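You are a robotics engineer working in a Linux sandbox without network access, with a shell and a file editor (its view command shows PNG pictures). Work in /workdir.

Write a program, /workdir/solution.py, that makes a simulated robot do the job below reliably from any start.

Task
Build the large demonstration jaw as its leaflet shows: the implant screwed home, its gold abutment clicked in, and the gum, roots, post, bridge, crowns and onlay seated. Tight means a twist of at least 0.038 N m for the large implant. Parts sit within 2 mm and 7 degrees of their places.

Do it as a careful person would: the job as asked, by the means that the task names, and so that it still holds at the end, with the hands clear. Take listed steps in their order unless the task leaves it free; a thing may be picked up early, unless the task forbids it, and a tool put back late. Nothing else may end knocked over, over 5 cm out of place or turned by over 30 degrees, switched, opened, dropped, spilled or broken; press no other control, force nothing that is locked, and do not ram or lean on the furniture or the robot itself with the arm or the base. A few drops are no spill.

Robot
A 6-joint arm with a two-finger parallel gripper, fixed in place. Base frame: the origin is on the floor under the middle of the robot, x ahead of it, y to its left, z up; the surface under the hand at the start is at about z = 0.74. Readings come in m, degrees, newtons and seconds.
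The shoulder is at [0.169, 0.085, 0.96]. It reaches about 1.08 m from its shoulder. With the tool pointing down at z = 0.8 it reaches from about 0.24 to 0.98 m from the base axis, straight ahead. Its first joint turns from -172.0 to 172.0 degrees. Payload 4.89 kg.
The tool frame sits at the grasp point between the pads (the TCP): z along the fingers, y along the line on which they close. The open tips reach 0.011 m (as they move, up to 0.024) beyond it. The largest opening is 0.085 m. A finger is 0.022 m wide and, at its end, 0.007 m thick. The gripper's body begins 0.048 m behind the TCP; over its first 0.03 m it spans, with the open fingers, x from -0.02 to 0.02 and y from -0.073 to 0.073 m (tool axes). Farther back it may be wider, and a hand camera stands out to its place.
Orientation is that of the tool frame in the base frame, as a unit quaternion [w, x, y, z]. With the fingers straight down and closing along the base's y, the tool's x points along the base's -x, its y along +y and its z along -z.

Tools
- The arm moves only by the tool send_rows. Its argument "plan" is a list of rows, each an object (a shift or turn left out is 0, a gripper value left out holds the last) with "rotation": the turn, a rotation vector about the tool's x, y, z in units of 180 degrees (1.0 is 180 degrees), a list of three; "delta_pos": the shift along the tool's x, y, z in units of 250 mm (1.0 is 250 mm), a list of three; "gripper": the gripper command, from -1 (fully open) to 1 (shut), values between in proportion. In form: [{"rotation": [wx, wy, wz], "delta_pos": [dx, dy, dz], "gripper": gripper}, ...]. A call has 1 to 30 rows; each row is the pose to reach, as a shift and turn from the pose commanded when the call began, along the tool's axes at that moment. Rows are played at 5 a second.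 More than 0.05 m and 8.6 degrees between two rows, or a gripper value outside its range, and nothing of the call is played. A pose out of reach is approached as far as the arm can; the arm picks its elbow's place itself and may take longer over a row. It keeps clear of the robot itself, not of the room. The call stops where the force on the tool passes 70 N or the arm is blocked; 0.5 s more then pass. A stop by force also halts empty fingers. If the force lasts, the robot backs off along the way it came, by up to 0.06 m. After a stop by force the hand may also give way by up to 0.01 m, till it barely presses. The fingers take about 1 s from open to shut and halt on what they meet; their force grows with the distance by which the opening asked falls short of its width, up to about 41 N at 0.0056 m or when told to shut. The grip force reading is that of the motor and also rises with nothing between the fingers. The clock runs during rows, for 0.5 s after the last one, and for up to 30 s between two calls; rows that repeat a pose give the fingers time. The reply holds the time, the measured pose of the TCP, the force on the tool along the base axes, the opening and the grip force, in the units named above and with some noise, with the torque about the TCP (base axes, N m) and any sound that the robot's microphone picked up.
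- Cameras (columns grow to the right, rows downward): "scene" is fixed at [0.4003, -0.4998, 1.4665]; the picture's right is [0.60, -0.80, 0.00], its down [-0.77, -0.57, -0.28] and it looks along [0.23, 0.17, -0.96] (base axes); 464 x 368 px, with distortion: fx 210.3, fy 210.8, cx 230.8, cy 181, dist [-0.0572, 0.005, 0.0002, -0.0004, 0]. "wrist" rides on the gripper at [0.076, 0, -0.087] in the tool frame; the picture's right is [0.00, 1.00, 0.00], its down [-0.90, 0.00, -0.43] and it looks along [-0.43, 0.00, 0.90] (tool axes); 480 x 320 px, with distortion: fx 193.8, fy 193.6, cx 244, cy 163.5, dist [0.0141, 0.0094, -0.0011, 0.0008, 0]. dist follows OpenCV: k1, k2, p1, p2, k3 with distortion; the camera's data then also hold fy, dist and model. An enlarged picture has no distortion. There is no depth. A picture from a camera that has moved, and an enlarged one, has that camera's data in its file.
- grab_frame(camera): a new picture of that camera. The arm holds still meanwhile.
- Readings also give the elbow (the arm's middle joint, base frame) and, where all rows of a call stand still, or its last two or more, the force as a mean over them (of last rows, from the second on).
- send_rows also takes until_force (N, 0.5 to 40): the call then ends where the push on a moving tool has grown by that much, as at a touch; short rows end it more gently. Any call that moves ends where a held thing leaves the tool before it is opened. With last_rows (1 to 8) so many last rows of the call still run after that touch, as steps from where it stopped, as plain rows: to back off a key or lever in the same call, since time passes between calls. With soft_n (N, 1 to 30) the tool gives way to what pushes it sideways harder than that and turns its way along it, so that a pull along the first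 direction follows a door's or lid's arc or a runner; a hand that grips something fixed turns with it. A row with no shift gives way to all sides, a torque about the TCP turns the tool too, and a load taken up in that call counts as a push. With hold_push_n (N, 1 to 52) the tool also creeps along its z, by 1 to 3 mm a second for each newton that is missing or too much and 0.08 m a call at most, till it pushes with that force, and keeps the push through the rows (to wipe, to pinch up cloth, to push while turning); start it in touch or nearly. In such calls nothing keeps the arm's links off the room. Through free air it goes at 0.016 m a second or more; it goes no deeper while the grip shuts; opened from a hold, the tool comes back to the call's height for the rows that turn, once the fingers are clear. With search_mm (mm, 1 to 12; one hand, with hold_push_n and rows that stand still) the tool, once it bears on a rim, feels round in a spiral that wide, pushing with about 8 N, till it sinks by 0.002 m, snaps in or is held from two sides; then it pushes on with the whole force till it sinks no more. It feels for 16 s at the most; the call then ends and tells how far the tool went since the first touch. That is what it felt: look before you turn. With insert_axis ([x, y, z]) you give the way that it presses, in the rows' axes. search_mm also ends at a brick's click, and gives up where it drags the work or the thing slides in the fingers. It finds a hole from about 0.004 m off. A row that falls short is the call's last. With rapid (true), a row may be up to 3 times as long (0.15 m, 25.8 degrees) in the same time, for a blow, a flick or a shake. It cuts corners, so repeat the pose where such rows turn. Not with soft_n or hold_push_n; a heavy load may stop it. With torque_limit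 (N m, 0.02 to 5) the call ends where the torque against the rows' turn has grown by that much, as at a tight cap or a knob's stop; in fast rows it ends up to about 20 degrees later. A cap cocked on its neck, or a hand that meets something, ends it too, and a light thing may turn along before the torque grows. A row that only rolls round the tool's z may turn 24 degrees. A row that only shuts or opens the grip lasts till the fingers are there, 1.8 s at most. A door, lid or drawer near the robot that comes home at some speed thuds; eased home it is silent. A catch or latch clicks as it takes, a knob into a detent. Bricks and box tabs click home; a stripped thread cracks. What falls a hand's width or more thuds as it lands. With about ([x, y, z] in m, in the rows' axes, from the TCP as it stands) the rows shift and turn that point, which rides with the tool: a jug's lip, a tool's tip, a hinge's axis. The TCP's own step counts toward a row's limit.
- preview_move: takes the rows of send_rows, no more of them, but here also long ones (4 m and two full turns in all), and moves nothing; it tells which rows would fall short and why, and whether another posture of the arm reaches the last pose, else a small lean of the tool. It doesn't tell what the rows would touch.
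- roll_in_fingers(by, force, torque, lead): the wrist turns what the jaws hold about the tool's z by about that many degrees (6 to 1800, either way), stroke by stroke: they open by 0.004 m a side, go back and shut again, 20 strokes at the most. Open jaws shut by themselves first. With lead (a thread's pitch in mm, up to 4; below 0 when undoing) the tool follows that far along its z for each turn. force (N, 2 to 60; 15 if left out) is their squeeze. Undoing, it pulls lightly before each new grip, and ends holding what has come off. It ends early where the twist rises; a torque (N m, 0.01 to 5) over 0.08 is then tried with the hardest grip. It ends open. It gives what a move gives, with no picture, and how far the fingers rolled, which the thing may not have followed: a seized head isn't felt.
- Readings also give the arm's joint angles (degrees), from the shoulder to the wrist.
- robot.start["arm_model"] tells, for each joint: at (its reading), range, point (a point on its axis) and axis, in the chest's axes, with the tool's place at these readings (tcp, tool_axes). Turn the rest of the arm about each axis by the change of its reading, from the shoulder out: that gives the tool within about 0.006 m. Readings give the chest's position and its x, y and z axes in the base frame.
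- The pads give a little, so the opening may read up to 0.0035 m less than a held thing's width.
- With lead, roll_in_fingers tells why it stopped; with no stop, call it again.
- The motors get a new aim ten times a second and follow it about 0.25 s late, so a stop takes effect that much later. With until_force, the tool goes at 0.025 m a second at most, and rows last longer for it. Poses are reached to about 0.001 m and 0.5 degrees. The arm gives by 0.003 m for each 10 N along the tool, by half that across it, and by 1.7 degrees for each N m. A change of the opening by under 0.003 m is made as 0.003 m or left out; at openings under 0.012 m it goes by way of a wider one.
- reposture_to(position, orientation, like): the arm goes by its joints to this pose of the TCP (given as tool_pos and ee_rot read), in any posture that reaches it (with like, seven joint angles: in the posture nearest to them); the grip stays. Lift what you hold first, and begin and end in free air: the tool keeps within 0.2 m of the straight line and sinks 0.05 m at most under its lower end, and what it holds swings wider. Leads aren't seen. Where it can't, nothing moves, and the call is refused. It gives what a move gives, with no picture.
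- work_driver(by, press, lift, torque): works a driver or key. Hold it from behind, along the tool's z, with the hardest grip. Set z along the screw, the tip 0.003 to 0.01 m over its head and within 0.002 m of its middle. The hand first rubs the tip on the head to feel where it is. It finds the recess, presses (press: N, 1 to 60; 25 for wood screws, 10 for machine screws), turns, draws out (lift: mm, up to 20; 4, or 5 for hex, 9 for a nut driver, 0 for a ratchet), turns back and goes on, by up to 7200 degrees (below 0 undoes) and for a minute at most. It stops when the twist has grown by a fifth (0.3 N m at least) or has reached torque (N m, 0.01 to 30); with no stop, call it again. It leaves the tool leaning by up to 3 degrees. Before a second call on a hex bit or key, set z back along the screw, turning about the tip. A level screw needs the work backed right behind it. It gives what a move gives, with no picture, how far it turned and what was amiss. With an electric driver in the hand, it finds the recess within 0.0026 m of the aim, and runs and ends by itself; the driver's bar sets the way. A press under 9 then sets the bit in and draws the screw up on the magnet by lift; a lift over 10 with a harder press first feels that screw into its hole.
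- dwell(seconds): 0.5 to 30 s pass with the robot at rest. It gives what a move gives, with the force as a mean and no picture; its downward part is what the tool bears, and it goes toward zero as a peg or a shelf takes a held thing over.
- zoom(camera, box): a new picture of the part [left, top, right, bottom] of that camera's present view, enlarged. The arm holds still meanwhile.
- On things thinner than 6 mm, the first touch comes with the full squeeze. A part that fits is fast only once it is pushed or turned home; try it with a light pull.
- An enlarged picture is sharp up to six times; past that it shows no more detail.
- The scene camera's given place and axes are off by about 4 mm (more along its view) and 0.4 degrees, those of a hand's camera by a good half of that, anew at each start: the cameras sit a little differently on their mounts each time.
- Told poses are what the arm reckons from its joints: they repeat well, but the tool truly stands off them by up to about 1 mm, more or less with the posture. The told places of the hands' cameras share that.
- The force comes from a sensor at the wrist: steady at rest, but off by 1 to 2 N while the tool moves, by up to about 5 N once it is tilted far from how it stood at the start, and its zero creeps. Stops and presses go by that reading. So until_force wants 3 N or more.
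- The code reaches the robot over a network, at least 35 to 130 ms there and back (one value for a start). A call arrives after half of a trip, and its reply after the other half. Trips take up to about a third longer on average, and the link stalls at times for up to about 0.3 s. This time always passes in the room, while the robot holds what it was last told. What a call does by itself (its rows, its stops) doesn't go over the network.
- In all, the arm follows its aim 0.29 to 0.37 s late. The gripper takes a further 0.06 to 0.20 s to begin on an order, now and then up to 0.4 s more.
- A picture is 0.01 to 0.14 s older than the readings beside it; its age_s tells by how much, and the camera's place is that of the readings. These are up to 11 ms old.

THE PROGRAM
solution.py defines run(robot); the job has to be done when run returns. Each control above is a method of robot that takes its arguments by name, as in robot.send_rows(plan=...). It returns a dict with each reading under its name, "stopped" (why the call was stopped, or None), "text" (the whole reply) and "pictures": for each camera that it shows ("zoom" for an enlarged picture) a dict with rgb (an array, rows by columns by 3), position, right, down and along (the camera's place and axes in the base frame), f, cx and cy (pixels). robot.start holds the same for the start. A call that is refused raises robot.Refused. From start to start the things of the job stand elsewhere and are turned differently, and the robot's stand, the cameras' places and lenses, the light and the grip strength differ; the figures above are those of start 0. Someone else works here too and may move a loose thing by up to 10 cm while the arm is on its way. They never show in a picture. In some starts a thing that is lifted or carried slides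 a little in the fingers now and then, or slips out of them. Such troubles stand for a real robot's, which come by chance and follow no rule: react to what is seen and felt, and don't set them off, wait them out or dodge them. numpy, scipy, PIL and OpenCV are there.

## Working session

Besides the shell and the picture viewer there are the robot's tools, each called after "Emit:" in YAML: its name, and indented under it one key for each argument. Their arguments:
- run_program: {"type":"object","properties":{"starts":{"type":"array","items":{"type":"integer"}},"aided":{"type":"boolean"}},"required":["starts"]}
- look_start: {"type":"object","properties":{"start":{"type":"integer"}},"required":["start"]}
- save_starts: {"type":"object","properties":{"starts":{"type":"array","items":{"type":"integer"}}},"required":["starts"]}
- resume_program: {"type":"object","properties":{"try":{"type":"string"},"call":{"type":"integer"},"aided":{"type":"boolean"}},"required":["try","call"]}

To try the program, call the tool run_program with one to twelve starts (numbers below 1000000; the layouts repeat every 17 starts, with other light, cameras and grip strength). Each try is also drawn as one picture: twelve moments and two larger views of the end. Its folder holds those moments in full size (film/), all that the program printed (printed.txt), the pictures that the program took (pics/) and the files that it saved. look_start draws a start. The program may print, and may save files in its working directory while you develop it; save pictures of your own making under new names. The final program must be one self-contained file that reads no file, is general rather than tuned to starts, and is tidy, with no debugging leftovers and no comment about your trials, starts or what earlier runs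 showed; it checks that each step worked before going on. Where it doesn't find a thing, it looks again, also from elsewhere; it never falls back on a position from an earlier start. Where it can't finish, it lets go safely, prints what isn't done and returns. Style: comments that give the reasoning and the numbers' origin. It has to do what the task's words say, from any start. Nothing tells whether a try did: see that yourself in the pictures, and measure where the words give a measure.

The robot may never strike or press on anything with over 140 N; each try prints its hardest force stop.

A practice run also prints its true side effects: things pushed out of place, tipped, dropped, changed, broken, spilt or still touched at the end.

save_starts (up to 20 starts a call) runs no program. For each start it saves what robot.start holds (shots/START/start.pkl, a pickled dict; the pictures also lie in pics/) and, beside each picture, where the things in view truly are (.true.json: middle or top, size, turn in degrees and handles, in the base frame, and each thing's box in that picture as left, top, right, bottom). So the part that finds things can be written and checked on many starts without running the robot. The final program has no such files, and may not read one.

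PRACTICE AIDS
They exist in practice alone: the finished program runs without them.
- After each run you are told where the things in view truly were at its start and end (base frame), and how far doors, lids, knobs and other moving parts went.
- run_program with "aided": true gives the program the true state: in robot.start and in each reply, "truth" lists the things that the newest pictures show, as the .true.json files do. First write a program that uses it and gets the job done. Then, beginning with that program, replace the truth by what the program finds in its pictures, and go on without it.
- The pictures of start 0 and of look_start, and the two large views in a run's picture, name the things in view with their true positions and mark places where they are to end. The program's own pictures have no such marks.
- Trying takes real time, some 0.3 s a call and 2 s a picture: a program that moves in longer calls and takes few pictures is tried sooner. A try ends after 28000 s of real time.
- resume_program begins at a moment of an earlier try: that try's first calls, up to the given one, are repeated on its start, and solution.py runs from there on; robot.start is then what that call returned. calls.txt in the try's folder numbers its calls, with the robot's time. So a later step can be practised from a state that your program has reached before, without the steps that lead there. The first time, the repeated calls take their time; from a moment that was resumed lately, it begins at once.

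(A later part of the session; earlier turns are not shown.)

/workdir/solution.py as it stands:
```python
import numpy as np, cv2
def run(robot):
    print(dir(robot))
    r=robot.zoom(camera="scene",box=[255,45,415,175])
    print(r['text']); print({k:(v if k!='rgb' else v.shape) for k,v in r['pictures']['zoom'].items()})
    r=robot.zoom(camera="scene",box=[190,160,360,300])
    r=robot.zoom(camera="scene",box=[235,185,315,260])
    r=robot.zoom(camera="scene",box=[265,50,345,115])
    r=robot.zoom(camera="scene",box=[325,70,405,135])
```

Emit:
run_program:
  starts: [0]
  aided: true

```text
start 0: the program ran to its end; ended at 0 s after 5 calls; force stops 0; side effects: none; picture: runs/003_start0/film.png
truly, at the start (base frame, m): demonstration jaw block middle [0.522, -0.601, 0.769], turned -91.0 degrees; gum strip middle [0.614, -0.592, 0.745], turned -87.0 degrees; hollow canine root middle [0.581, -0.458, 0.763], turned -16.0 degrees; premolar root middle [0.69, -0.775, 0.769], turned 6.0 degrees; molar root middle [0.728, -0.554, 0.769], turned 118.0 degrees; drilled molar middle [0.506, -0.79, 0.769], turned -71.0 degrees; core post middle [0.421, -0.457, 0.776], turned -91.0 degrees; molar onlay middle [0.417, -0.739, 0.779], turned -91.0 degrees; large bridge middle [0.591, -0.385, 0.753], turned 136.0 degrees; large pointed crown middle [0.344, -0.424, 0.756], turned 177.0 degrees; large implant crown middle [0.561, -0.764, 0.753], turned 100.0 degrees; large implant middle [0.348, -0.487, 0.747], turned -14.0 degrees; implant abutment middle [0.418, -0.645, 0.779], turned -91.0 degrees; blue mailer right front ear middle [0.393, -0.116, 0.741], turned to -0.0 degrees (shut 90.0, open 0.0); blue mailer right inner wall middle [0.48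, -0.187, 0.741], turned to 0.0 degrees (shut 90.0, open 0.0); blue mailer right wall top middle [0.48, -0.155, 0.741], turned to 0.0 degrees (shut 90.0, open 0.0)
truly, at the end (base frame, m): demonstration jaw block middle [0.522, -0.601, 0.769], turned -91.0 degrees; gum strip middle [0.614, -0.592, 0.745], turned -87.0 degrees; hollow canine root middle [0.581, -0.458, 0.763], turned -16.0 degrees; premolar root middle [0.69, -0.775, 0.769], turned 6.0 degrees; molar root middle [0.728, -0.554, 0.769], turned 118.0 degrees; drilled molar middle [0.506, -0.79, 0.769], turned -71.0 degrees; core post middle [0.421, -0.457, 0.776], turned -91.0 degrees; molar onlay middle [0.417, -0.739, 0.779], turned -91.0 degrees; large bridge middle [0.591, -0.385, 0.753], turned 136.0 degrees; large pointed crown middle [0.344, -0.424, 0.756], turned 177.0 degrees; large implant crown middle [0.561, -0.764, 0.753], turned 100.0 degrees; large implant middle [0.348, -0.487, 0.747], turned -14.0 degrees; implant abutment middle [0.418, -0.645, 0.779], turned -91.0 degrees; blue mailer right front ear middle [0.393, -0.116, 0.741], turned to -0.0 degrees (shut 90.0, open 0.0); blue mailer right inner wall middle [0.48, -0.187, 0.741], turned to 0.0 degrees (shut 90.0, open 0.0); blue mailer right wall top middle [0.48, -0.155, 0.741], turned to 0.0 degrees (shut 90.0, open 0.0)
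truly, parts that move: blue mailer right front ear turns from 90 (shut) to 0 (open) degrees: -0 at the start, -0 to -0 on the way, -0 at the end; blue mailer right inner wall turns from 90 (shut) to 0 (open) degrees: 0 at the start, 0 to 0 on the way, 0 at the end; blue mailer right wall top turns from 90 (shut) to 0 (open) degrees: 0 at the start, 0 to 0 on the way, 0 at the end
['Refused', '__class__', '__delattr__', '__dict__', '__dir__', '__doc__', '__eq__', '__firstlineno__', '__format__', '__ge__', '__getattr__', '__getattribute__', '__getstate__', '__gt__', '__hash__', '__init__', '__init_subclass__', '__le__', '__lt__', '__module__', '__ne__', '__new__', '__reduce__', '__reduce_ex__', '__repr__', '__setattr__', '__sizeof__', '__static_attributes__', '__str__', '__subclasshook__', '__weakref__', '_answer', '_n', 'start']
2.67 times; it has an f, cx and cy of its own
{'position': array([ 0.4003, -0.4998,  1.4665]), 'right': array([ 0.598 , -0.8015,  0.    ]), 'down': array([-0.7689, -0.5737, -0.2822]), 'along': array([ 0.2262,  0.1687, -0.9594]), 'f': 560.9, 'cx': -64.8, 'cy': 389.4, 'age_s': 0.045, 'rgb': (374, 464, 3)}
```

```bash
cd /workdir; ls -R runs/003_start0; cat runs/003_start0/calls.txt
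```

```text
runs/003_start0:
calls.txt
film
film.png
pics
printed.txt
solution.py

runs/003_start0/film:
00_0s.png
01_0s.png
02_0s.png
03_0s.png
04_0s.png
05_0s.png
06_0s.png
07_0s.png
08_0s.png
09_0s.png
10_0s.png
11_0s.png

runs/003_start0/pics:
000_scene.json
000_scene.png
000_wrist.json
000_wrist.png
001_zoom.json
001_zoom.png
002_zoom.json
002_zoom.png
003_zoom.json
003_zoom.png
004_zoom.json
004_zoom.png
005_zoom.json
005_zoom.png
1 0.0 s zoom
2 0.1 s zoom
3 0.2 s zoom
4 0.2 s zoom
5 0.3 s zoom
```

View /workdir/runs/003_start0/film.png

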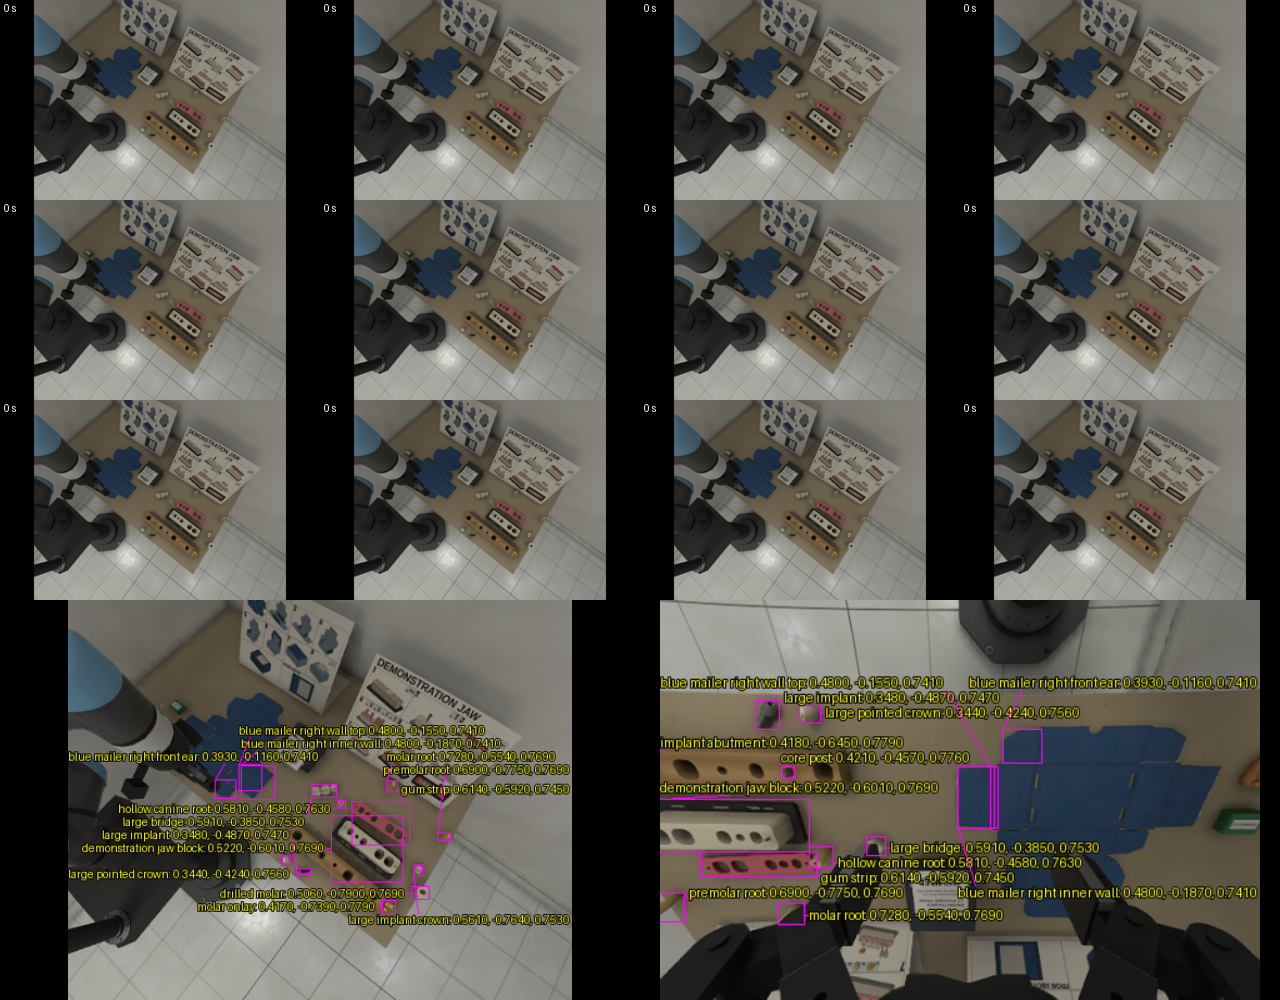

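View /workdir/m1.png

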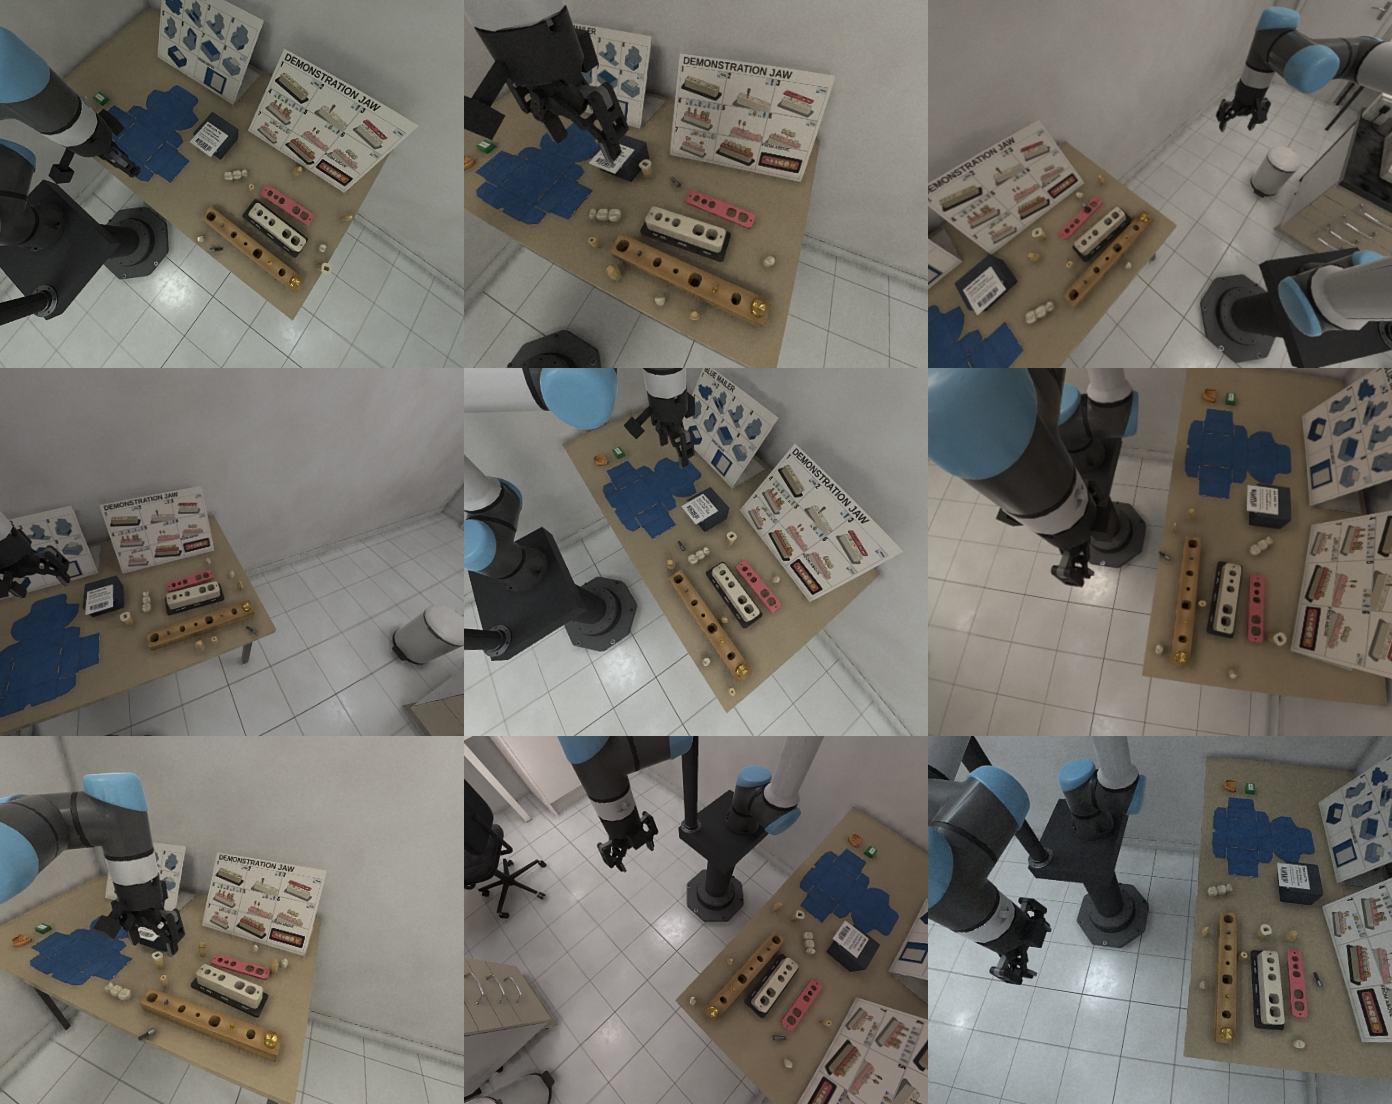

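View /workdir/m2.png

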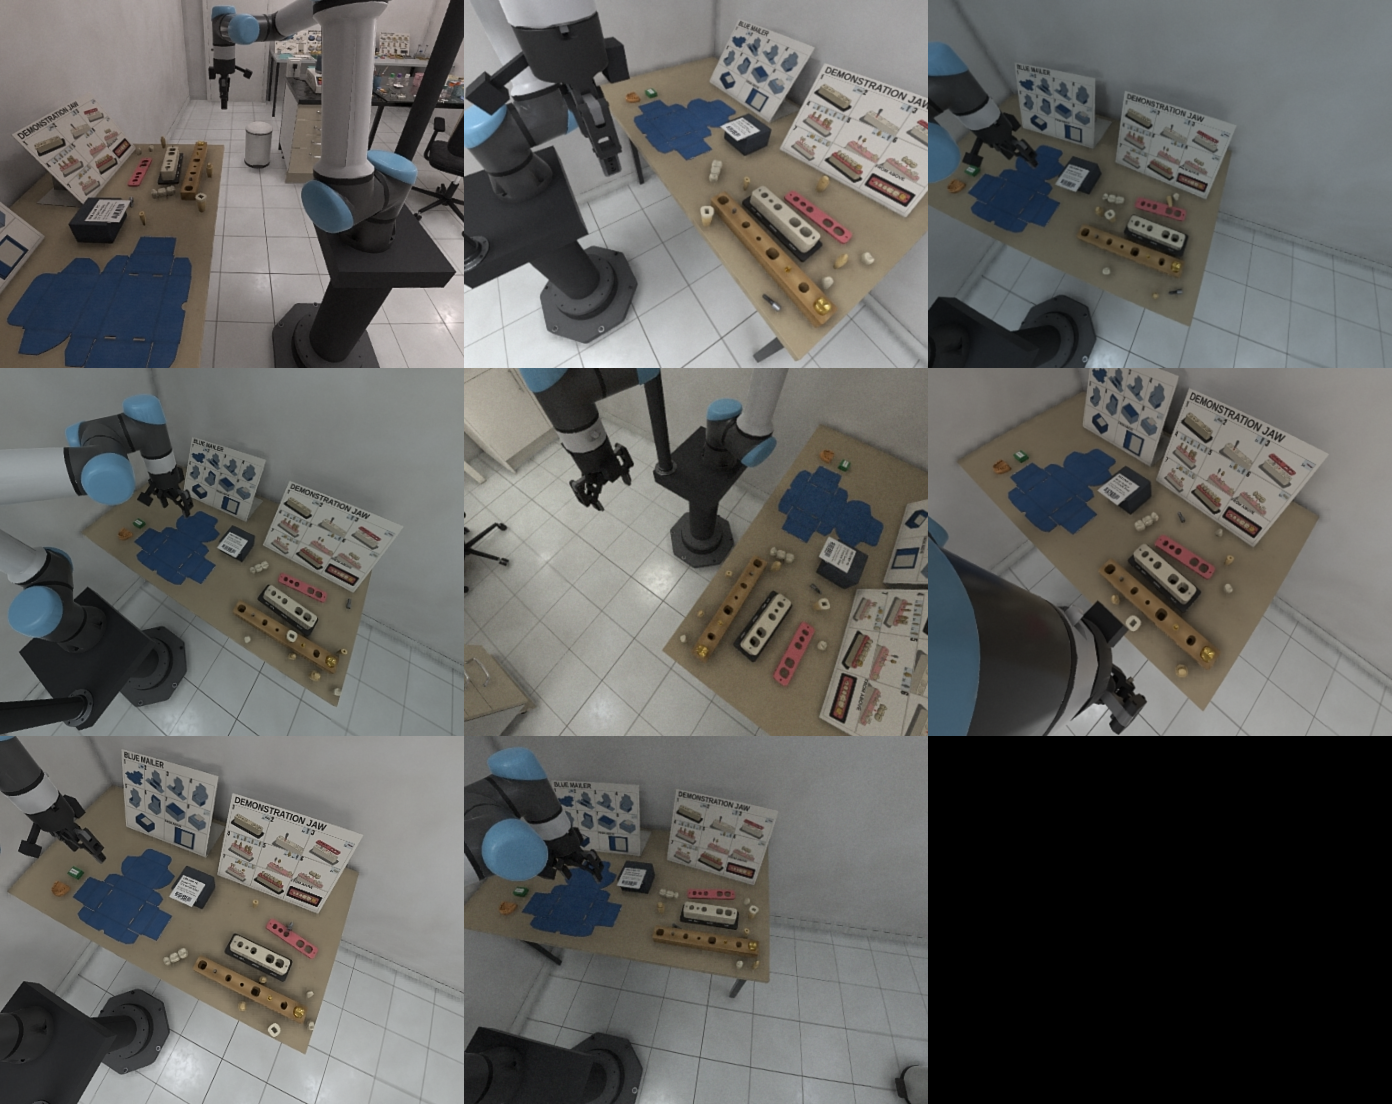

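```bash
cd /workdir; mkdir -p dev; cat > dev/base.py <<'E'
import numpy as np, cv2, pickle
from scipy.spatial.transform import Rotation as Rot

def quat_R(q): return Rot.from_quat([q[1],q[2],q[3],q[0]]).as_matrix()
def down(yaw_deg=0):
    return Rot.from_euler('z',yaw_deg,degrees=True).as_matrix()@np.diag([-1.,1,-1])
class Arm:
    def __init__(s,robot):
        s.r=robot; s.last=robot.start
        s.p=np.array(robot.start['tool_pos'],float); s.R=quat_R(robot.start['ee_rot']); s.g=-1
    def rows(s,poses,g=None,**kw):
        plan=[]
        for p,R in poses:
            row={'delta_pos':(s.R.T@(p-s.p)/0.25).tolist(),'rotation':(Rot.from_matrix(s.R.T@R).as_rotvec()/np.pi).tolist()}
            if g is not None: row['gripper']=g
            plan.append(row)
        r=s.r.send_rows(plan=plan,**kw); s.last=r
        if r['stopped'] or kw:
            s.p=np.array(r['tool_pos']); s.R=quat_R(r['ee_rot'])
        else: s.p,s.R=poses[-1]
        return r
    def move(s,p,R=None,step=0.04,g=None,hold=0,**kw):
        p=np.array(p,float); R=s.R if R is None else R
        rv=Rot.from_matrix(s.R.T@R).as_rotvec()
        n=max(1,int(np.ceil(np.linalg.norm(p-s.p)/step)),int(np.ceil(np.degrees(np.linalg.norm(rv))/8)))
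        poses=[(s.p+(p-s.p)*k/n,s.R@Rot.from_rotvec(rv*k/n).as_matrix()) for k in range(1,n+1)]+[(p,R)]*hold
        for i in range(0,len(poses),20 if len(poses)>22 else 30):
            r=s.rows(poses[i:i+(20 if len(poses)>22 else 30)],g,**kw)
            if r['stopped']: print('STOP',r['stopped']); break
        return r
def proj(pic,P):
    d=np.asarray(P,float)-pic['position']
    z=d@pic['along']; x=d@pic['right']/z; y=d@pic['down']/z
    return np.stack([pic['cx']+pic['f']*x,pic['cy']+pic.get('fy',pic['f'])*y],-1)
E
cat dev/base.py - > solution.py <<'E'
def run(robot):
    a=Arm(robot)
    R=Rot.from_euler('y',-40,degrees=True).as_matrix()@down(0)
    r=a.move([0.62,-0.58,1.0],R)
    print(r['text']); print(r['pictures'].keys()); print([k for k in r])
    r=robot.grab_frame(camera='wrist'); print(r['text']); print([k for k in r])
    for y in (60,130,200):
        for x in (110,200,290):
            r=robot.zoom(camera='wrist',box=[x-10,y-10,x+100,y+70])
E

```

```text
(no output)
```

Emit:
run_program:
  starts: [0]
  aided: true

```text
start 0: the program ran to its end; ended at 4 s after 11 calls; force stops 0; side effects: none; picture: runs/004_start0/film.png
truly, at the start (base frame, m): demonstration jaw block middle [0.522, -0.601, 0.769], turned -91.0 degrees; gum strip middle [0.614, -0.592, 0.745], turned -87.0 degrees; hollow canine root middle [0.581, -0.458, 0.763], turned -16.0 degrees; premolar root middle [0.69, -0.775, 0.769], turned 6.0 degrees; molar root middle [0.728, -0.554, 0.769], turned 118.0 degrees; drilled molar middle [0.506, -0.79, 0.769], turned -71.0 degrees; core post middle [0.421, -0.457, 0.776], turned -91.0 degrees; molar onlay middle [0.417, -0.739, 0.779], turned -91.0 degrees; large bridge middle [0.591, -0.385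, 0.753], turned 136.0 degrees; large pointed crown middle [0.344, -0.424, 0.756], turned 177.0 degrees; large implant crown middle [0.561, -0.764, 0.753], turned 100.0 degrees; large implant middle [0.348, -0.487, 0.747], turned -14.0 degrees; implant abutment middle [0.418, -0.645, 0.779], turned -91.0 degrees; blue mailer right front ear middle [0.393, -0.116, 0.741], turned to -0.0 degrees (shut 90.0, open 0.0); blue mailer right inner wall middle [0.48, -0.187, 0.741], turned to 0.0 degrees (shut 90.0, open 0.0); blue mailer right wall top middle [0.48, -0.155, 0.741], turned to 0.0 degrees (shut 90.0, open 0.0)
truly, at the end (base frame, m): gum strip middle [0.614, -0.592, 0.745], turned -87.0 degrees; hollow canine root middle [0.581, -0.458, 0.763], turned -16.0 degrees; premolar root middle [0.69, -0.775, 0.769], turned 6.0 degrees; molar root middle [0.728, -0.554, 0.769], turned 118.0 degrees; molar onlay middle [0.417, -0.739, 0.779], turned -91.0 degrees; large bridge middle [0.591, -0.385, 0.753], turned 136.0 degrees; demonstration jaw leaflet middle [0.865, -0.522, 0.873], turned -89.0 degrees; root rack middle [0.419, -0.575, 0.758], turned -91.0 degrees; address label middle [0.622, -0.245, 0.815], turned -90.0 degrees; label feeder middle [0.656, -0.245, 0.777], turned -90.0 degrees
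truly, parts that move: blue mailer right front ear turns from 90 (shut) to 0 (open) degrees: -0 at the start, -0 to -0 on the way, -0 at the end; blue mailer right inner wall turns from 90 (shut) to 0 (open) degrees: 0 at the start, 0 to 0 on the way, 0 at the end; blue mailer right wall top turns from 90 (shut) to 0 (open) degrees: 0 at the start, 0 to 0 on the way, 0 at the end
time_s: 3.0
tool_pos: [0.6189, -0.5801, 1.0002]
ee_rot: [0.341, -0.001, 0.94, 0.002]
ft_force: [1.6, -0.9, 1.2]
moment: [0.12, 0.32, 0.1]
grip_width: 0.0851
finger_force: 0.0
joint angles: [-66.1, 34.4, 0.0, 79.1, 132.0, 54.0, -60.1]
elbow: [0.1641, -0.217, 1.3099]
joints allow a turn about the tool's z of: [230.0, -110.0]
chest position: [0.0001, 0.0001, 0.9599]
chest axes: [[1.0, 0.0, 0.0], [0.0, 1.0, 0.0], [0.0, 0.0, 1.0]]
dict_keys([])
['stopped', 'text', 'time_s', 'tool_pos', 'ee_rot', 'ft_force', 'moment', 'grip_width', 'finger_force', 'joint angles', 'elbow', "joints allow a turn about the tool's z of", 'chest position', 'chest axes', 'truth', 'pictures']
taken
['stopped', 'text', 'taken', 'truth', 'pictures']
```

```bash
cd /workdir; ls runs/004_start0/pics; python3 -c "
import cv2,numpy as np,glob
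f=sorted(glob.glob('runs/004_start0/pics/*zoom.png'))
ims=[cv2.imread(x) for x in f]; print([i.shape for i in ims])
ims=[cv2.resize(i,(480,349)) for i in ims]
cv2.imwrite('m1.png',np.vstack([np.hstack(ims[r*3:r*3+3]) for r in range(3)]))
"
```

```text
000_scene.json
000_scene.png
000_wrist.json
000_wrist.png
002_wrist.json
002_wrist.png
003_zoom.json
003_zoom.png
004_zoom.json
004_zoom.png
005_zoom.json
005_zoom.png
006_zoom.json
006_zoom.png
007_zoom.json
007_zoom.png
008_zoom.json
008_zoom.png
009_zoom.json
009_zoom.png
010_zoom.json
010_zoom.png
011_zoom.json
011_zoom.png
[(320, 480, 3), (320, 480, 3), (320, 480, 3), (320, 480, 3), (320, 480, 3), (320, 480, 3), (320, 480, 3), (320, 480, 3), (320, 480, 3)]
```

View /workdir/m1.png

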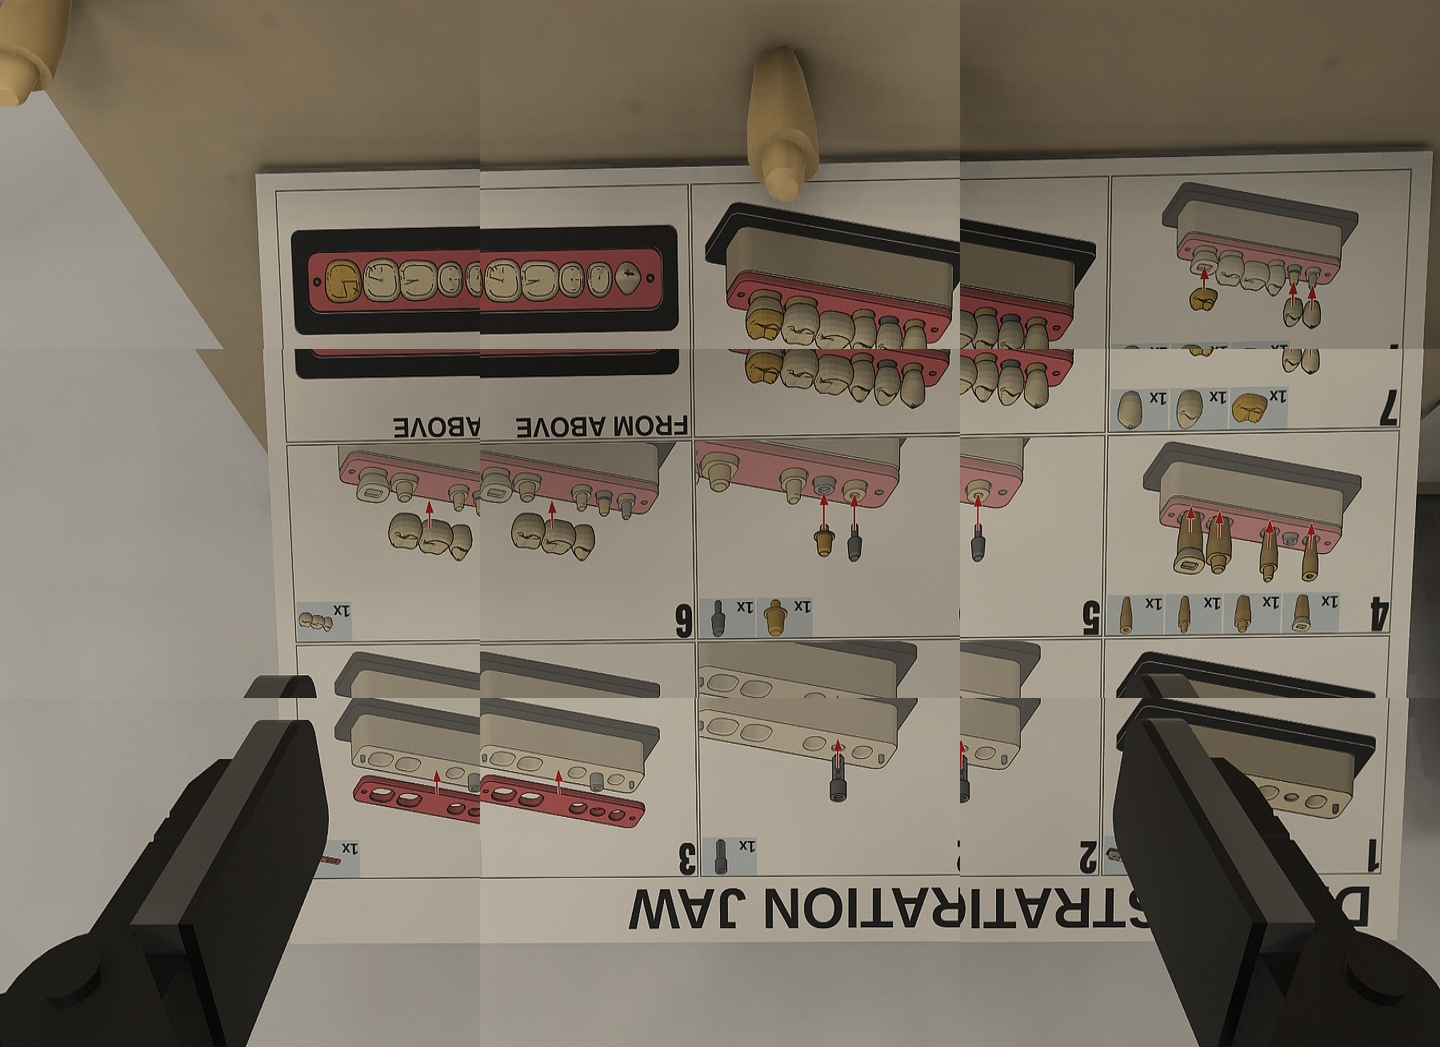

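```bash
cd /workdir; cat dev/base.py - > solution.py <<'E'
def zoom_at(robot,pic,P,w):
    u,v=proj(pic,P)
    u=np.clip(u,w/2,480-w/2); v=np.clip(v,w/3,320-w/3)
    return robot.zoom(camera='wrist',box=[u-w/2,v-w/3,u+w/2,v+w/3])
def run(robot):
    a=Arm(robot)
    R=Rot.from_euler('y',-40,degrees=True).as_matrix()@down(0)
    r=a.move([0.66,-0.55,0.98],R)
    r=robot.grab_frame(camera='wrist')
    for y in (100,168,236):
        for x in (140,262,385):
            r=robot.zoom(camera='wrist',box=[x-60,y-40,x+60,y+40])
E

```

```text
(no output)
```

Emit:
run_program:
  starts: [0]

```text
start 0: the program ran to its end; ended at 4 s after 11 calls; force stops 0; side effects: none; picture: runs/005_start0/film.png
truly, at the start (base frame, m): demonstration jaw block middle [0.522, -0.601, 0.769], turned -91.0 degrees; gum strip middle [0.614, -0.592, 0.745], turned -87.0 degrees; hollow canine root middle [0.581, -0.458, 0.763], turned -16.0 degrees; premolar root middle [0.69, -0.775, 0.769], turned 6.0 degrees; molar root middle [0.728, -0.554, 0.769], turned 118.0 degrees; drilled molar middle [0.506, -0.79, 0.769], turned -71.0 degrees; core post middle [0.421, -0.457, 0.776], turned -91.0 degrees; molar onlay middle [0.417, -0.739, 0.779], turned -91.0 degrees; large bridge middle [0.591, -0.385, 0.753], turned 136.0 degrees; large pointed crown middle [0.344, -0.424, 0.756], turned 177.0 degrees; large implant crown middle [0.561, -0.764, 0.753], turned 100.0 degrees; large implant middle [0.348, -0.487, 0.747], turned -14.0 degrees; implant abutment middle [0.418, -0.645, 0.779], turned -91.0 degrees; blue mailer right front ear middle [0.393, -0.116, 0.741], turned to -0.0 degrees (shut 90.0, open 0.0); blue mailer right inner wall middle [0.48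, -0.187, 0.741], turned to 0.0 degrees (shut 90.0, open 0.0); blue mailer right wall top middle [0.48, -0.155, 0.741], turned to 0.0 degrees (shut 90.0, open 0.0)
truly, at the end (base frame, m): demonstration jaw block middle [0.522, -0.601, 0.769], turned -91.0 degrees; premolar root middle [0.69, -0.775, 0.769], turned 6.0 degrees; molar root middle [0.728, -0.554, 0.769], turned 118.0 degrees; drilled molar middle [0.506, -0.79, 0.769], turned -71.0 degrees; molar onlay middle [0.417, -0.739, 0.779], turned -91.0 degrees; large bridge middle [0.591, -0.385, 0.753], turned 136.0 degrees; large pointed crown middle [0.344, -0.424, 0.756], turned 177.0 degrees; large implant crown middle [0.561, -0.764, 0.753], turned 100.0 degrees; demonstration jaw leaflet middle [0.865, -0.522, 0.873], turned -89.0 degrees; root rack middle [0.419, -0.575, 0.758], turned -91.0 degrees; address label middle [0.622, -0.245, 0.815], turned -90.0 degrees; label feeder middle [0.656, -0.245, 0.777], turned -90.0 degrees
truly, parts that move: blue mailer right front ear turns from 90 (shut) to 0 (open) degrees: -0 at the start, -0 to -0 on the way, -0 at the end; blue mailer right inner wall turns from 90 (shut) to 0 (open) degrees: 0 at the start, 0 to 0 on the way, 0 at the end; blue mailer right wall top turns from 90 (shut) to 0 (open) degrees: 0 at the start, 0 to 0 on the way, 0 at the end
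```

```bash
cd /workdir; cat > dev/mont.py <<'E'
import cv2,numpy as np,glob,sys
# usage: mont.py out cols width rot files...
out,cols,w,rot=sys.argv[1],int(sys.argv[2]),int(sys.argv[3]),int(sys.argv[4])
fs=sys.argv[5:]
ims=[cv2.imread(x) for x in fs]
h=int(w*ims[0].shape[0]/ims[0].shape[1])
ims=[cv2.resize(i,(w,h),interpolation=cv2.INTER_AREA) for i in ims]
if rot: ims=[np.ascontiguousarray(i[::-1,::-1]) for i in ims][::-1]; fs=fs[::-1]
for i,f in zip(ims,fs): cv2.putText(i,f.split('/')[-1][:-4],(3,12),0,0.4,(0,255,255),1)
while len(ims)%cols: ims.append(np.zeros_like(ims[0]))
cv2.imwrite(out,np.vstack([np.hstack(ims[r:r+cols]) for r in range(0,len(ims),cols)]))
E
python3 dev/mont.py m1.png 3 480 1 $(ls -d runs/*|tail -1)/pics/*zoom.png
```

```text
(no output)
```

View /workdir/m1.png

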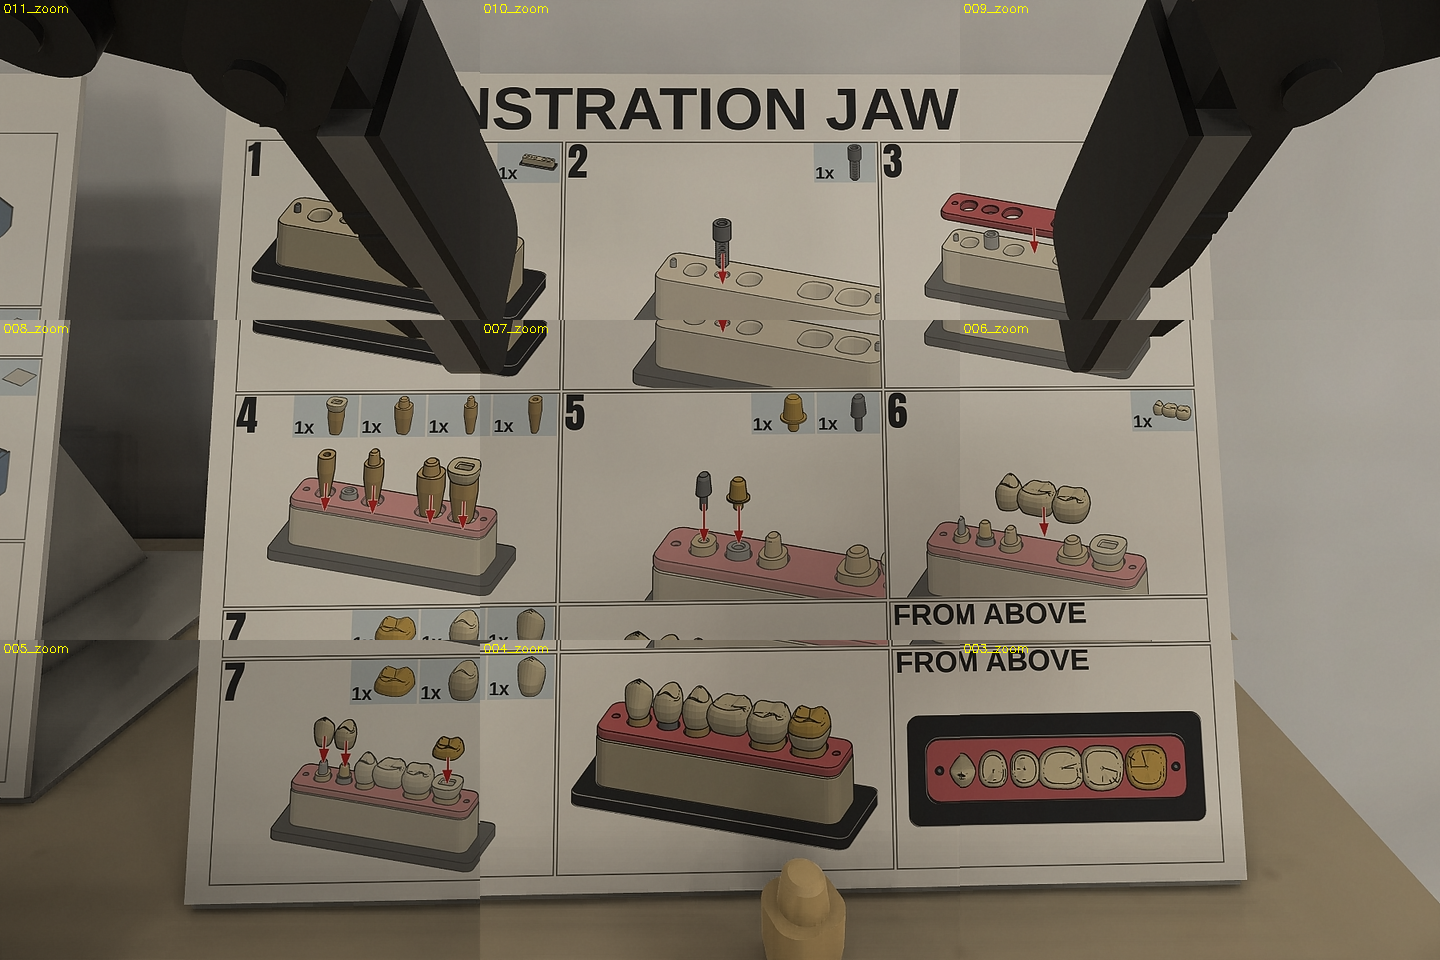

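```bash
cd /workdir; cat >> dev/base.py <<'E'
CAM=np.array([0.076,0,-0.087])
def zoom_at(robot,pic,P,w):
    u,v=proj(pic,P)
    u=np.clip(u,w/2,480-w/2); v=np.clip(v,w/3,320-w/3)
    return robot.zoom(camera='wrist',box=[u-w/2,v-w/3,u+w/2,v+w/3])
def wristpic(robot,a):
    s=robot.start; R0=quat_R(s['ee_rot']); p0=np.array(s['tool_pos']); w=dict(s['pictures']['wrist'])
    w['position']=a.p+a.R@R0.T@(w['position']-p0)
    for k in ('right','down','along'): w[k]=a.R@R0.T@w[k]
    return w
E
cat dev/base.py - > solution.py <<'E'
def run(robot):
    a=Arm(robot)
    T={t['name']:t for t in robot.start['truth']}
    a.move([0.45,-0.45,0.95],down(0))
    for n in ['large implant','large pointed crown','core post','implant abutment','molar onlay','drilled molar','large implant crown','premolar root','molar root','hollow canine root','large bridge']:
        c=np.array(T[n]['centre']); w=130 if 'bridge' in n else 80
        R=down(0)
        a.move([a.p[0],a.p[1],0.86],R)
        a.move(np.array([c[0],c[1],0.835-CAM[2]])-R@CAM,R,hold=2)
        zoom_at(robot,wristpic(robot,a),c,w)
        a.move(np.array([c[0]-0.13,c[1],0.835-CAM[2]])-R@CAM,R,hold=2)
        zoom_at(robot,wristpic(robot,a),c,w)
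        a.move(np.array([c[0]-0.04,c[1]+0.14,0.835-CAM[2]])-R@CAM,R,hold=2)
        zoom_at(robot,wristpic(robot,a),c,w)
    for n in ['demonstration jaw block','gum strip']:
        c=np.array(T[n]['centre'])
        for dy in (-0.06,0,0.06):
            a.move(np.array([c[0],c[1]+dy,0.835-CAM[2]])-R@CAM,R,hold=2)
            zoom_at(robot,wristpic(robot,a),c+[0,dy,0.02],130)
E

```

```text
(no output)
```

Emit:
run_program:
  starts: [0]
  aided: true

```text
start 0: the program ran to its end; ended at 89 s after 90 calls; force stops 0; side effects: none; picture: runs/006_start0/film.png
truly, at the start (base frame, m): demonstration jaw block middle [0.522, -0.601, 0.769], turned -91.0 degrees; gum strip middle [0.614, -0.592, 0.745], turned -87.0 degrees; hollow canine root middle [0.581, -0.458, 0.763], turned -16.0 degrees; premolar root middle [0.69, -0.775, 0.769], turned 6.0 degrees; molar root middle [0.728, -0.554, 0.769], turned 118.0 degrees; drilled molar middle [0.506, -0.79, 0.769], turned -71.0 degrees; core post middle [0.421, -0.457, 0.776], turned -91.0 degrees; molar onlay middle [0.417, -0.739, 0.779], turned -91.0 degrees; large bridge middle [0.591, -0.385, 0.753], turned 136.0 degrees; large pointed crown middle [0.344, -0.424, 0.756], turned 177.0 degrees; large implant crown middle [0.561, -0.764, 0.753], turned 100.0 degrees; large implant middle [0.348, -0.487, 0.747], turned -14.0 degrees; implant abutment middle [0.418, -0.645, 0.779], turned -91.0 degrees; blue mailer right front ear middle [0.393, -0.116, 0.741], turned to -0.0 degrees (shut 90.0, open 0.0); blue mailer right inner wall middle [0.48, -0.187, 0.741], turned to 0.0 degrees (shut 90.0, open 0.0); blue mailer right wall top middle [0.48, -0.155, 0.741], turned to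 0.0 degrees (shut 90.0, open 0.0)
truly, at the end (base frame, m): demonstration jaw block middle [0.522, -0.601, 0.769], turned -91.0 degrees; gum strip middle [0.614, -0.592, 0.745], turned -87.0 degrees; hollow canine root middle [0.581, -0.458, 0.763], turned -16.0 degrees; premolar root middle [0.69, -0.775, 0.769], turned 6.0 degrees; molar root middle [0.728, -0.554, 0.769], turned 118.0 degrees; drilled molar middle [0.506, -0.79, 0.769], turned -71.0 degrees; molar onlay middle [0.417, -0.739, 0.779], turned -91.0 degrees; large bridge middle [0.591, -0.385, 0.753], turned 136.0 degrees; large pointed crown middle [0.344, -0.424, 0.756], turned 177.0 degrees; large implant crown middle [0.561, -0.764, 0.753], turned 100.0 degrees; large implant middle [0.348, -0.487, 0.747], turned -14.0 degrees; address label middle [0.622, -0.245, 0.815], turned -90.0 degrees; label feeder middle [0.656, -0.245, 0.777], turned -90.0 degrees; root rack middle [0.419, -0.575, 0.758], turned -91.0 degrees; demonstration jaw leaflet middle [0.865, -0.522, 0.873], turned -89.0 degrees; blue mailer right inner wall middle [0.48, -0.187, 0.741], turned to 0.0 degrees (shut 90.0, open 0.0)
truly, parts that move: blue mailer right front ear turns from 90 (shut) to 0 (open) degrees: -0 at the start, -0 to -0 on the way, -0 at the end; blue mailer right inner wall turns from 90 (shut) to 0 (open) degrees: 0 at the start, 0 to 0 on the way, 0 at the end; blue mailer right wall top turns from 90 (shut) to 0 (open) degrees: 0 at the start, 0 to 0 on the way, 0 at the end; blue mailer right lid wing turns from 90 (shut) to 0 (open) degrees: 0 at the start, 0 to 0 on the way, 0 at the end; blue mailer right back ear turns from 90 (shut) to 0 (open) degrees: 0 at the start, 0 to 0 on the way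, 0 at the end; blue mailer right outer wall turns from 90 (shut) to 0 (open) degrees: -0 at the start, -0 to -0 on the way, -0 at the end
```

```bash
cd /workdir; F=($(ls -d runs/*|tail -1)/pics/*zoom.png); python3 dev/mont.py m1.png 3 480 0 ${F[@]:0:15};  python3 dev/mont.py m2.png 3 480 0 ${F[@]:15:12}; python3 dev/mont.py m3.png 3 480 0 ${F[@]:27:12}
```

```text
(no output)
```

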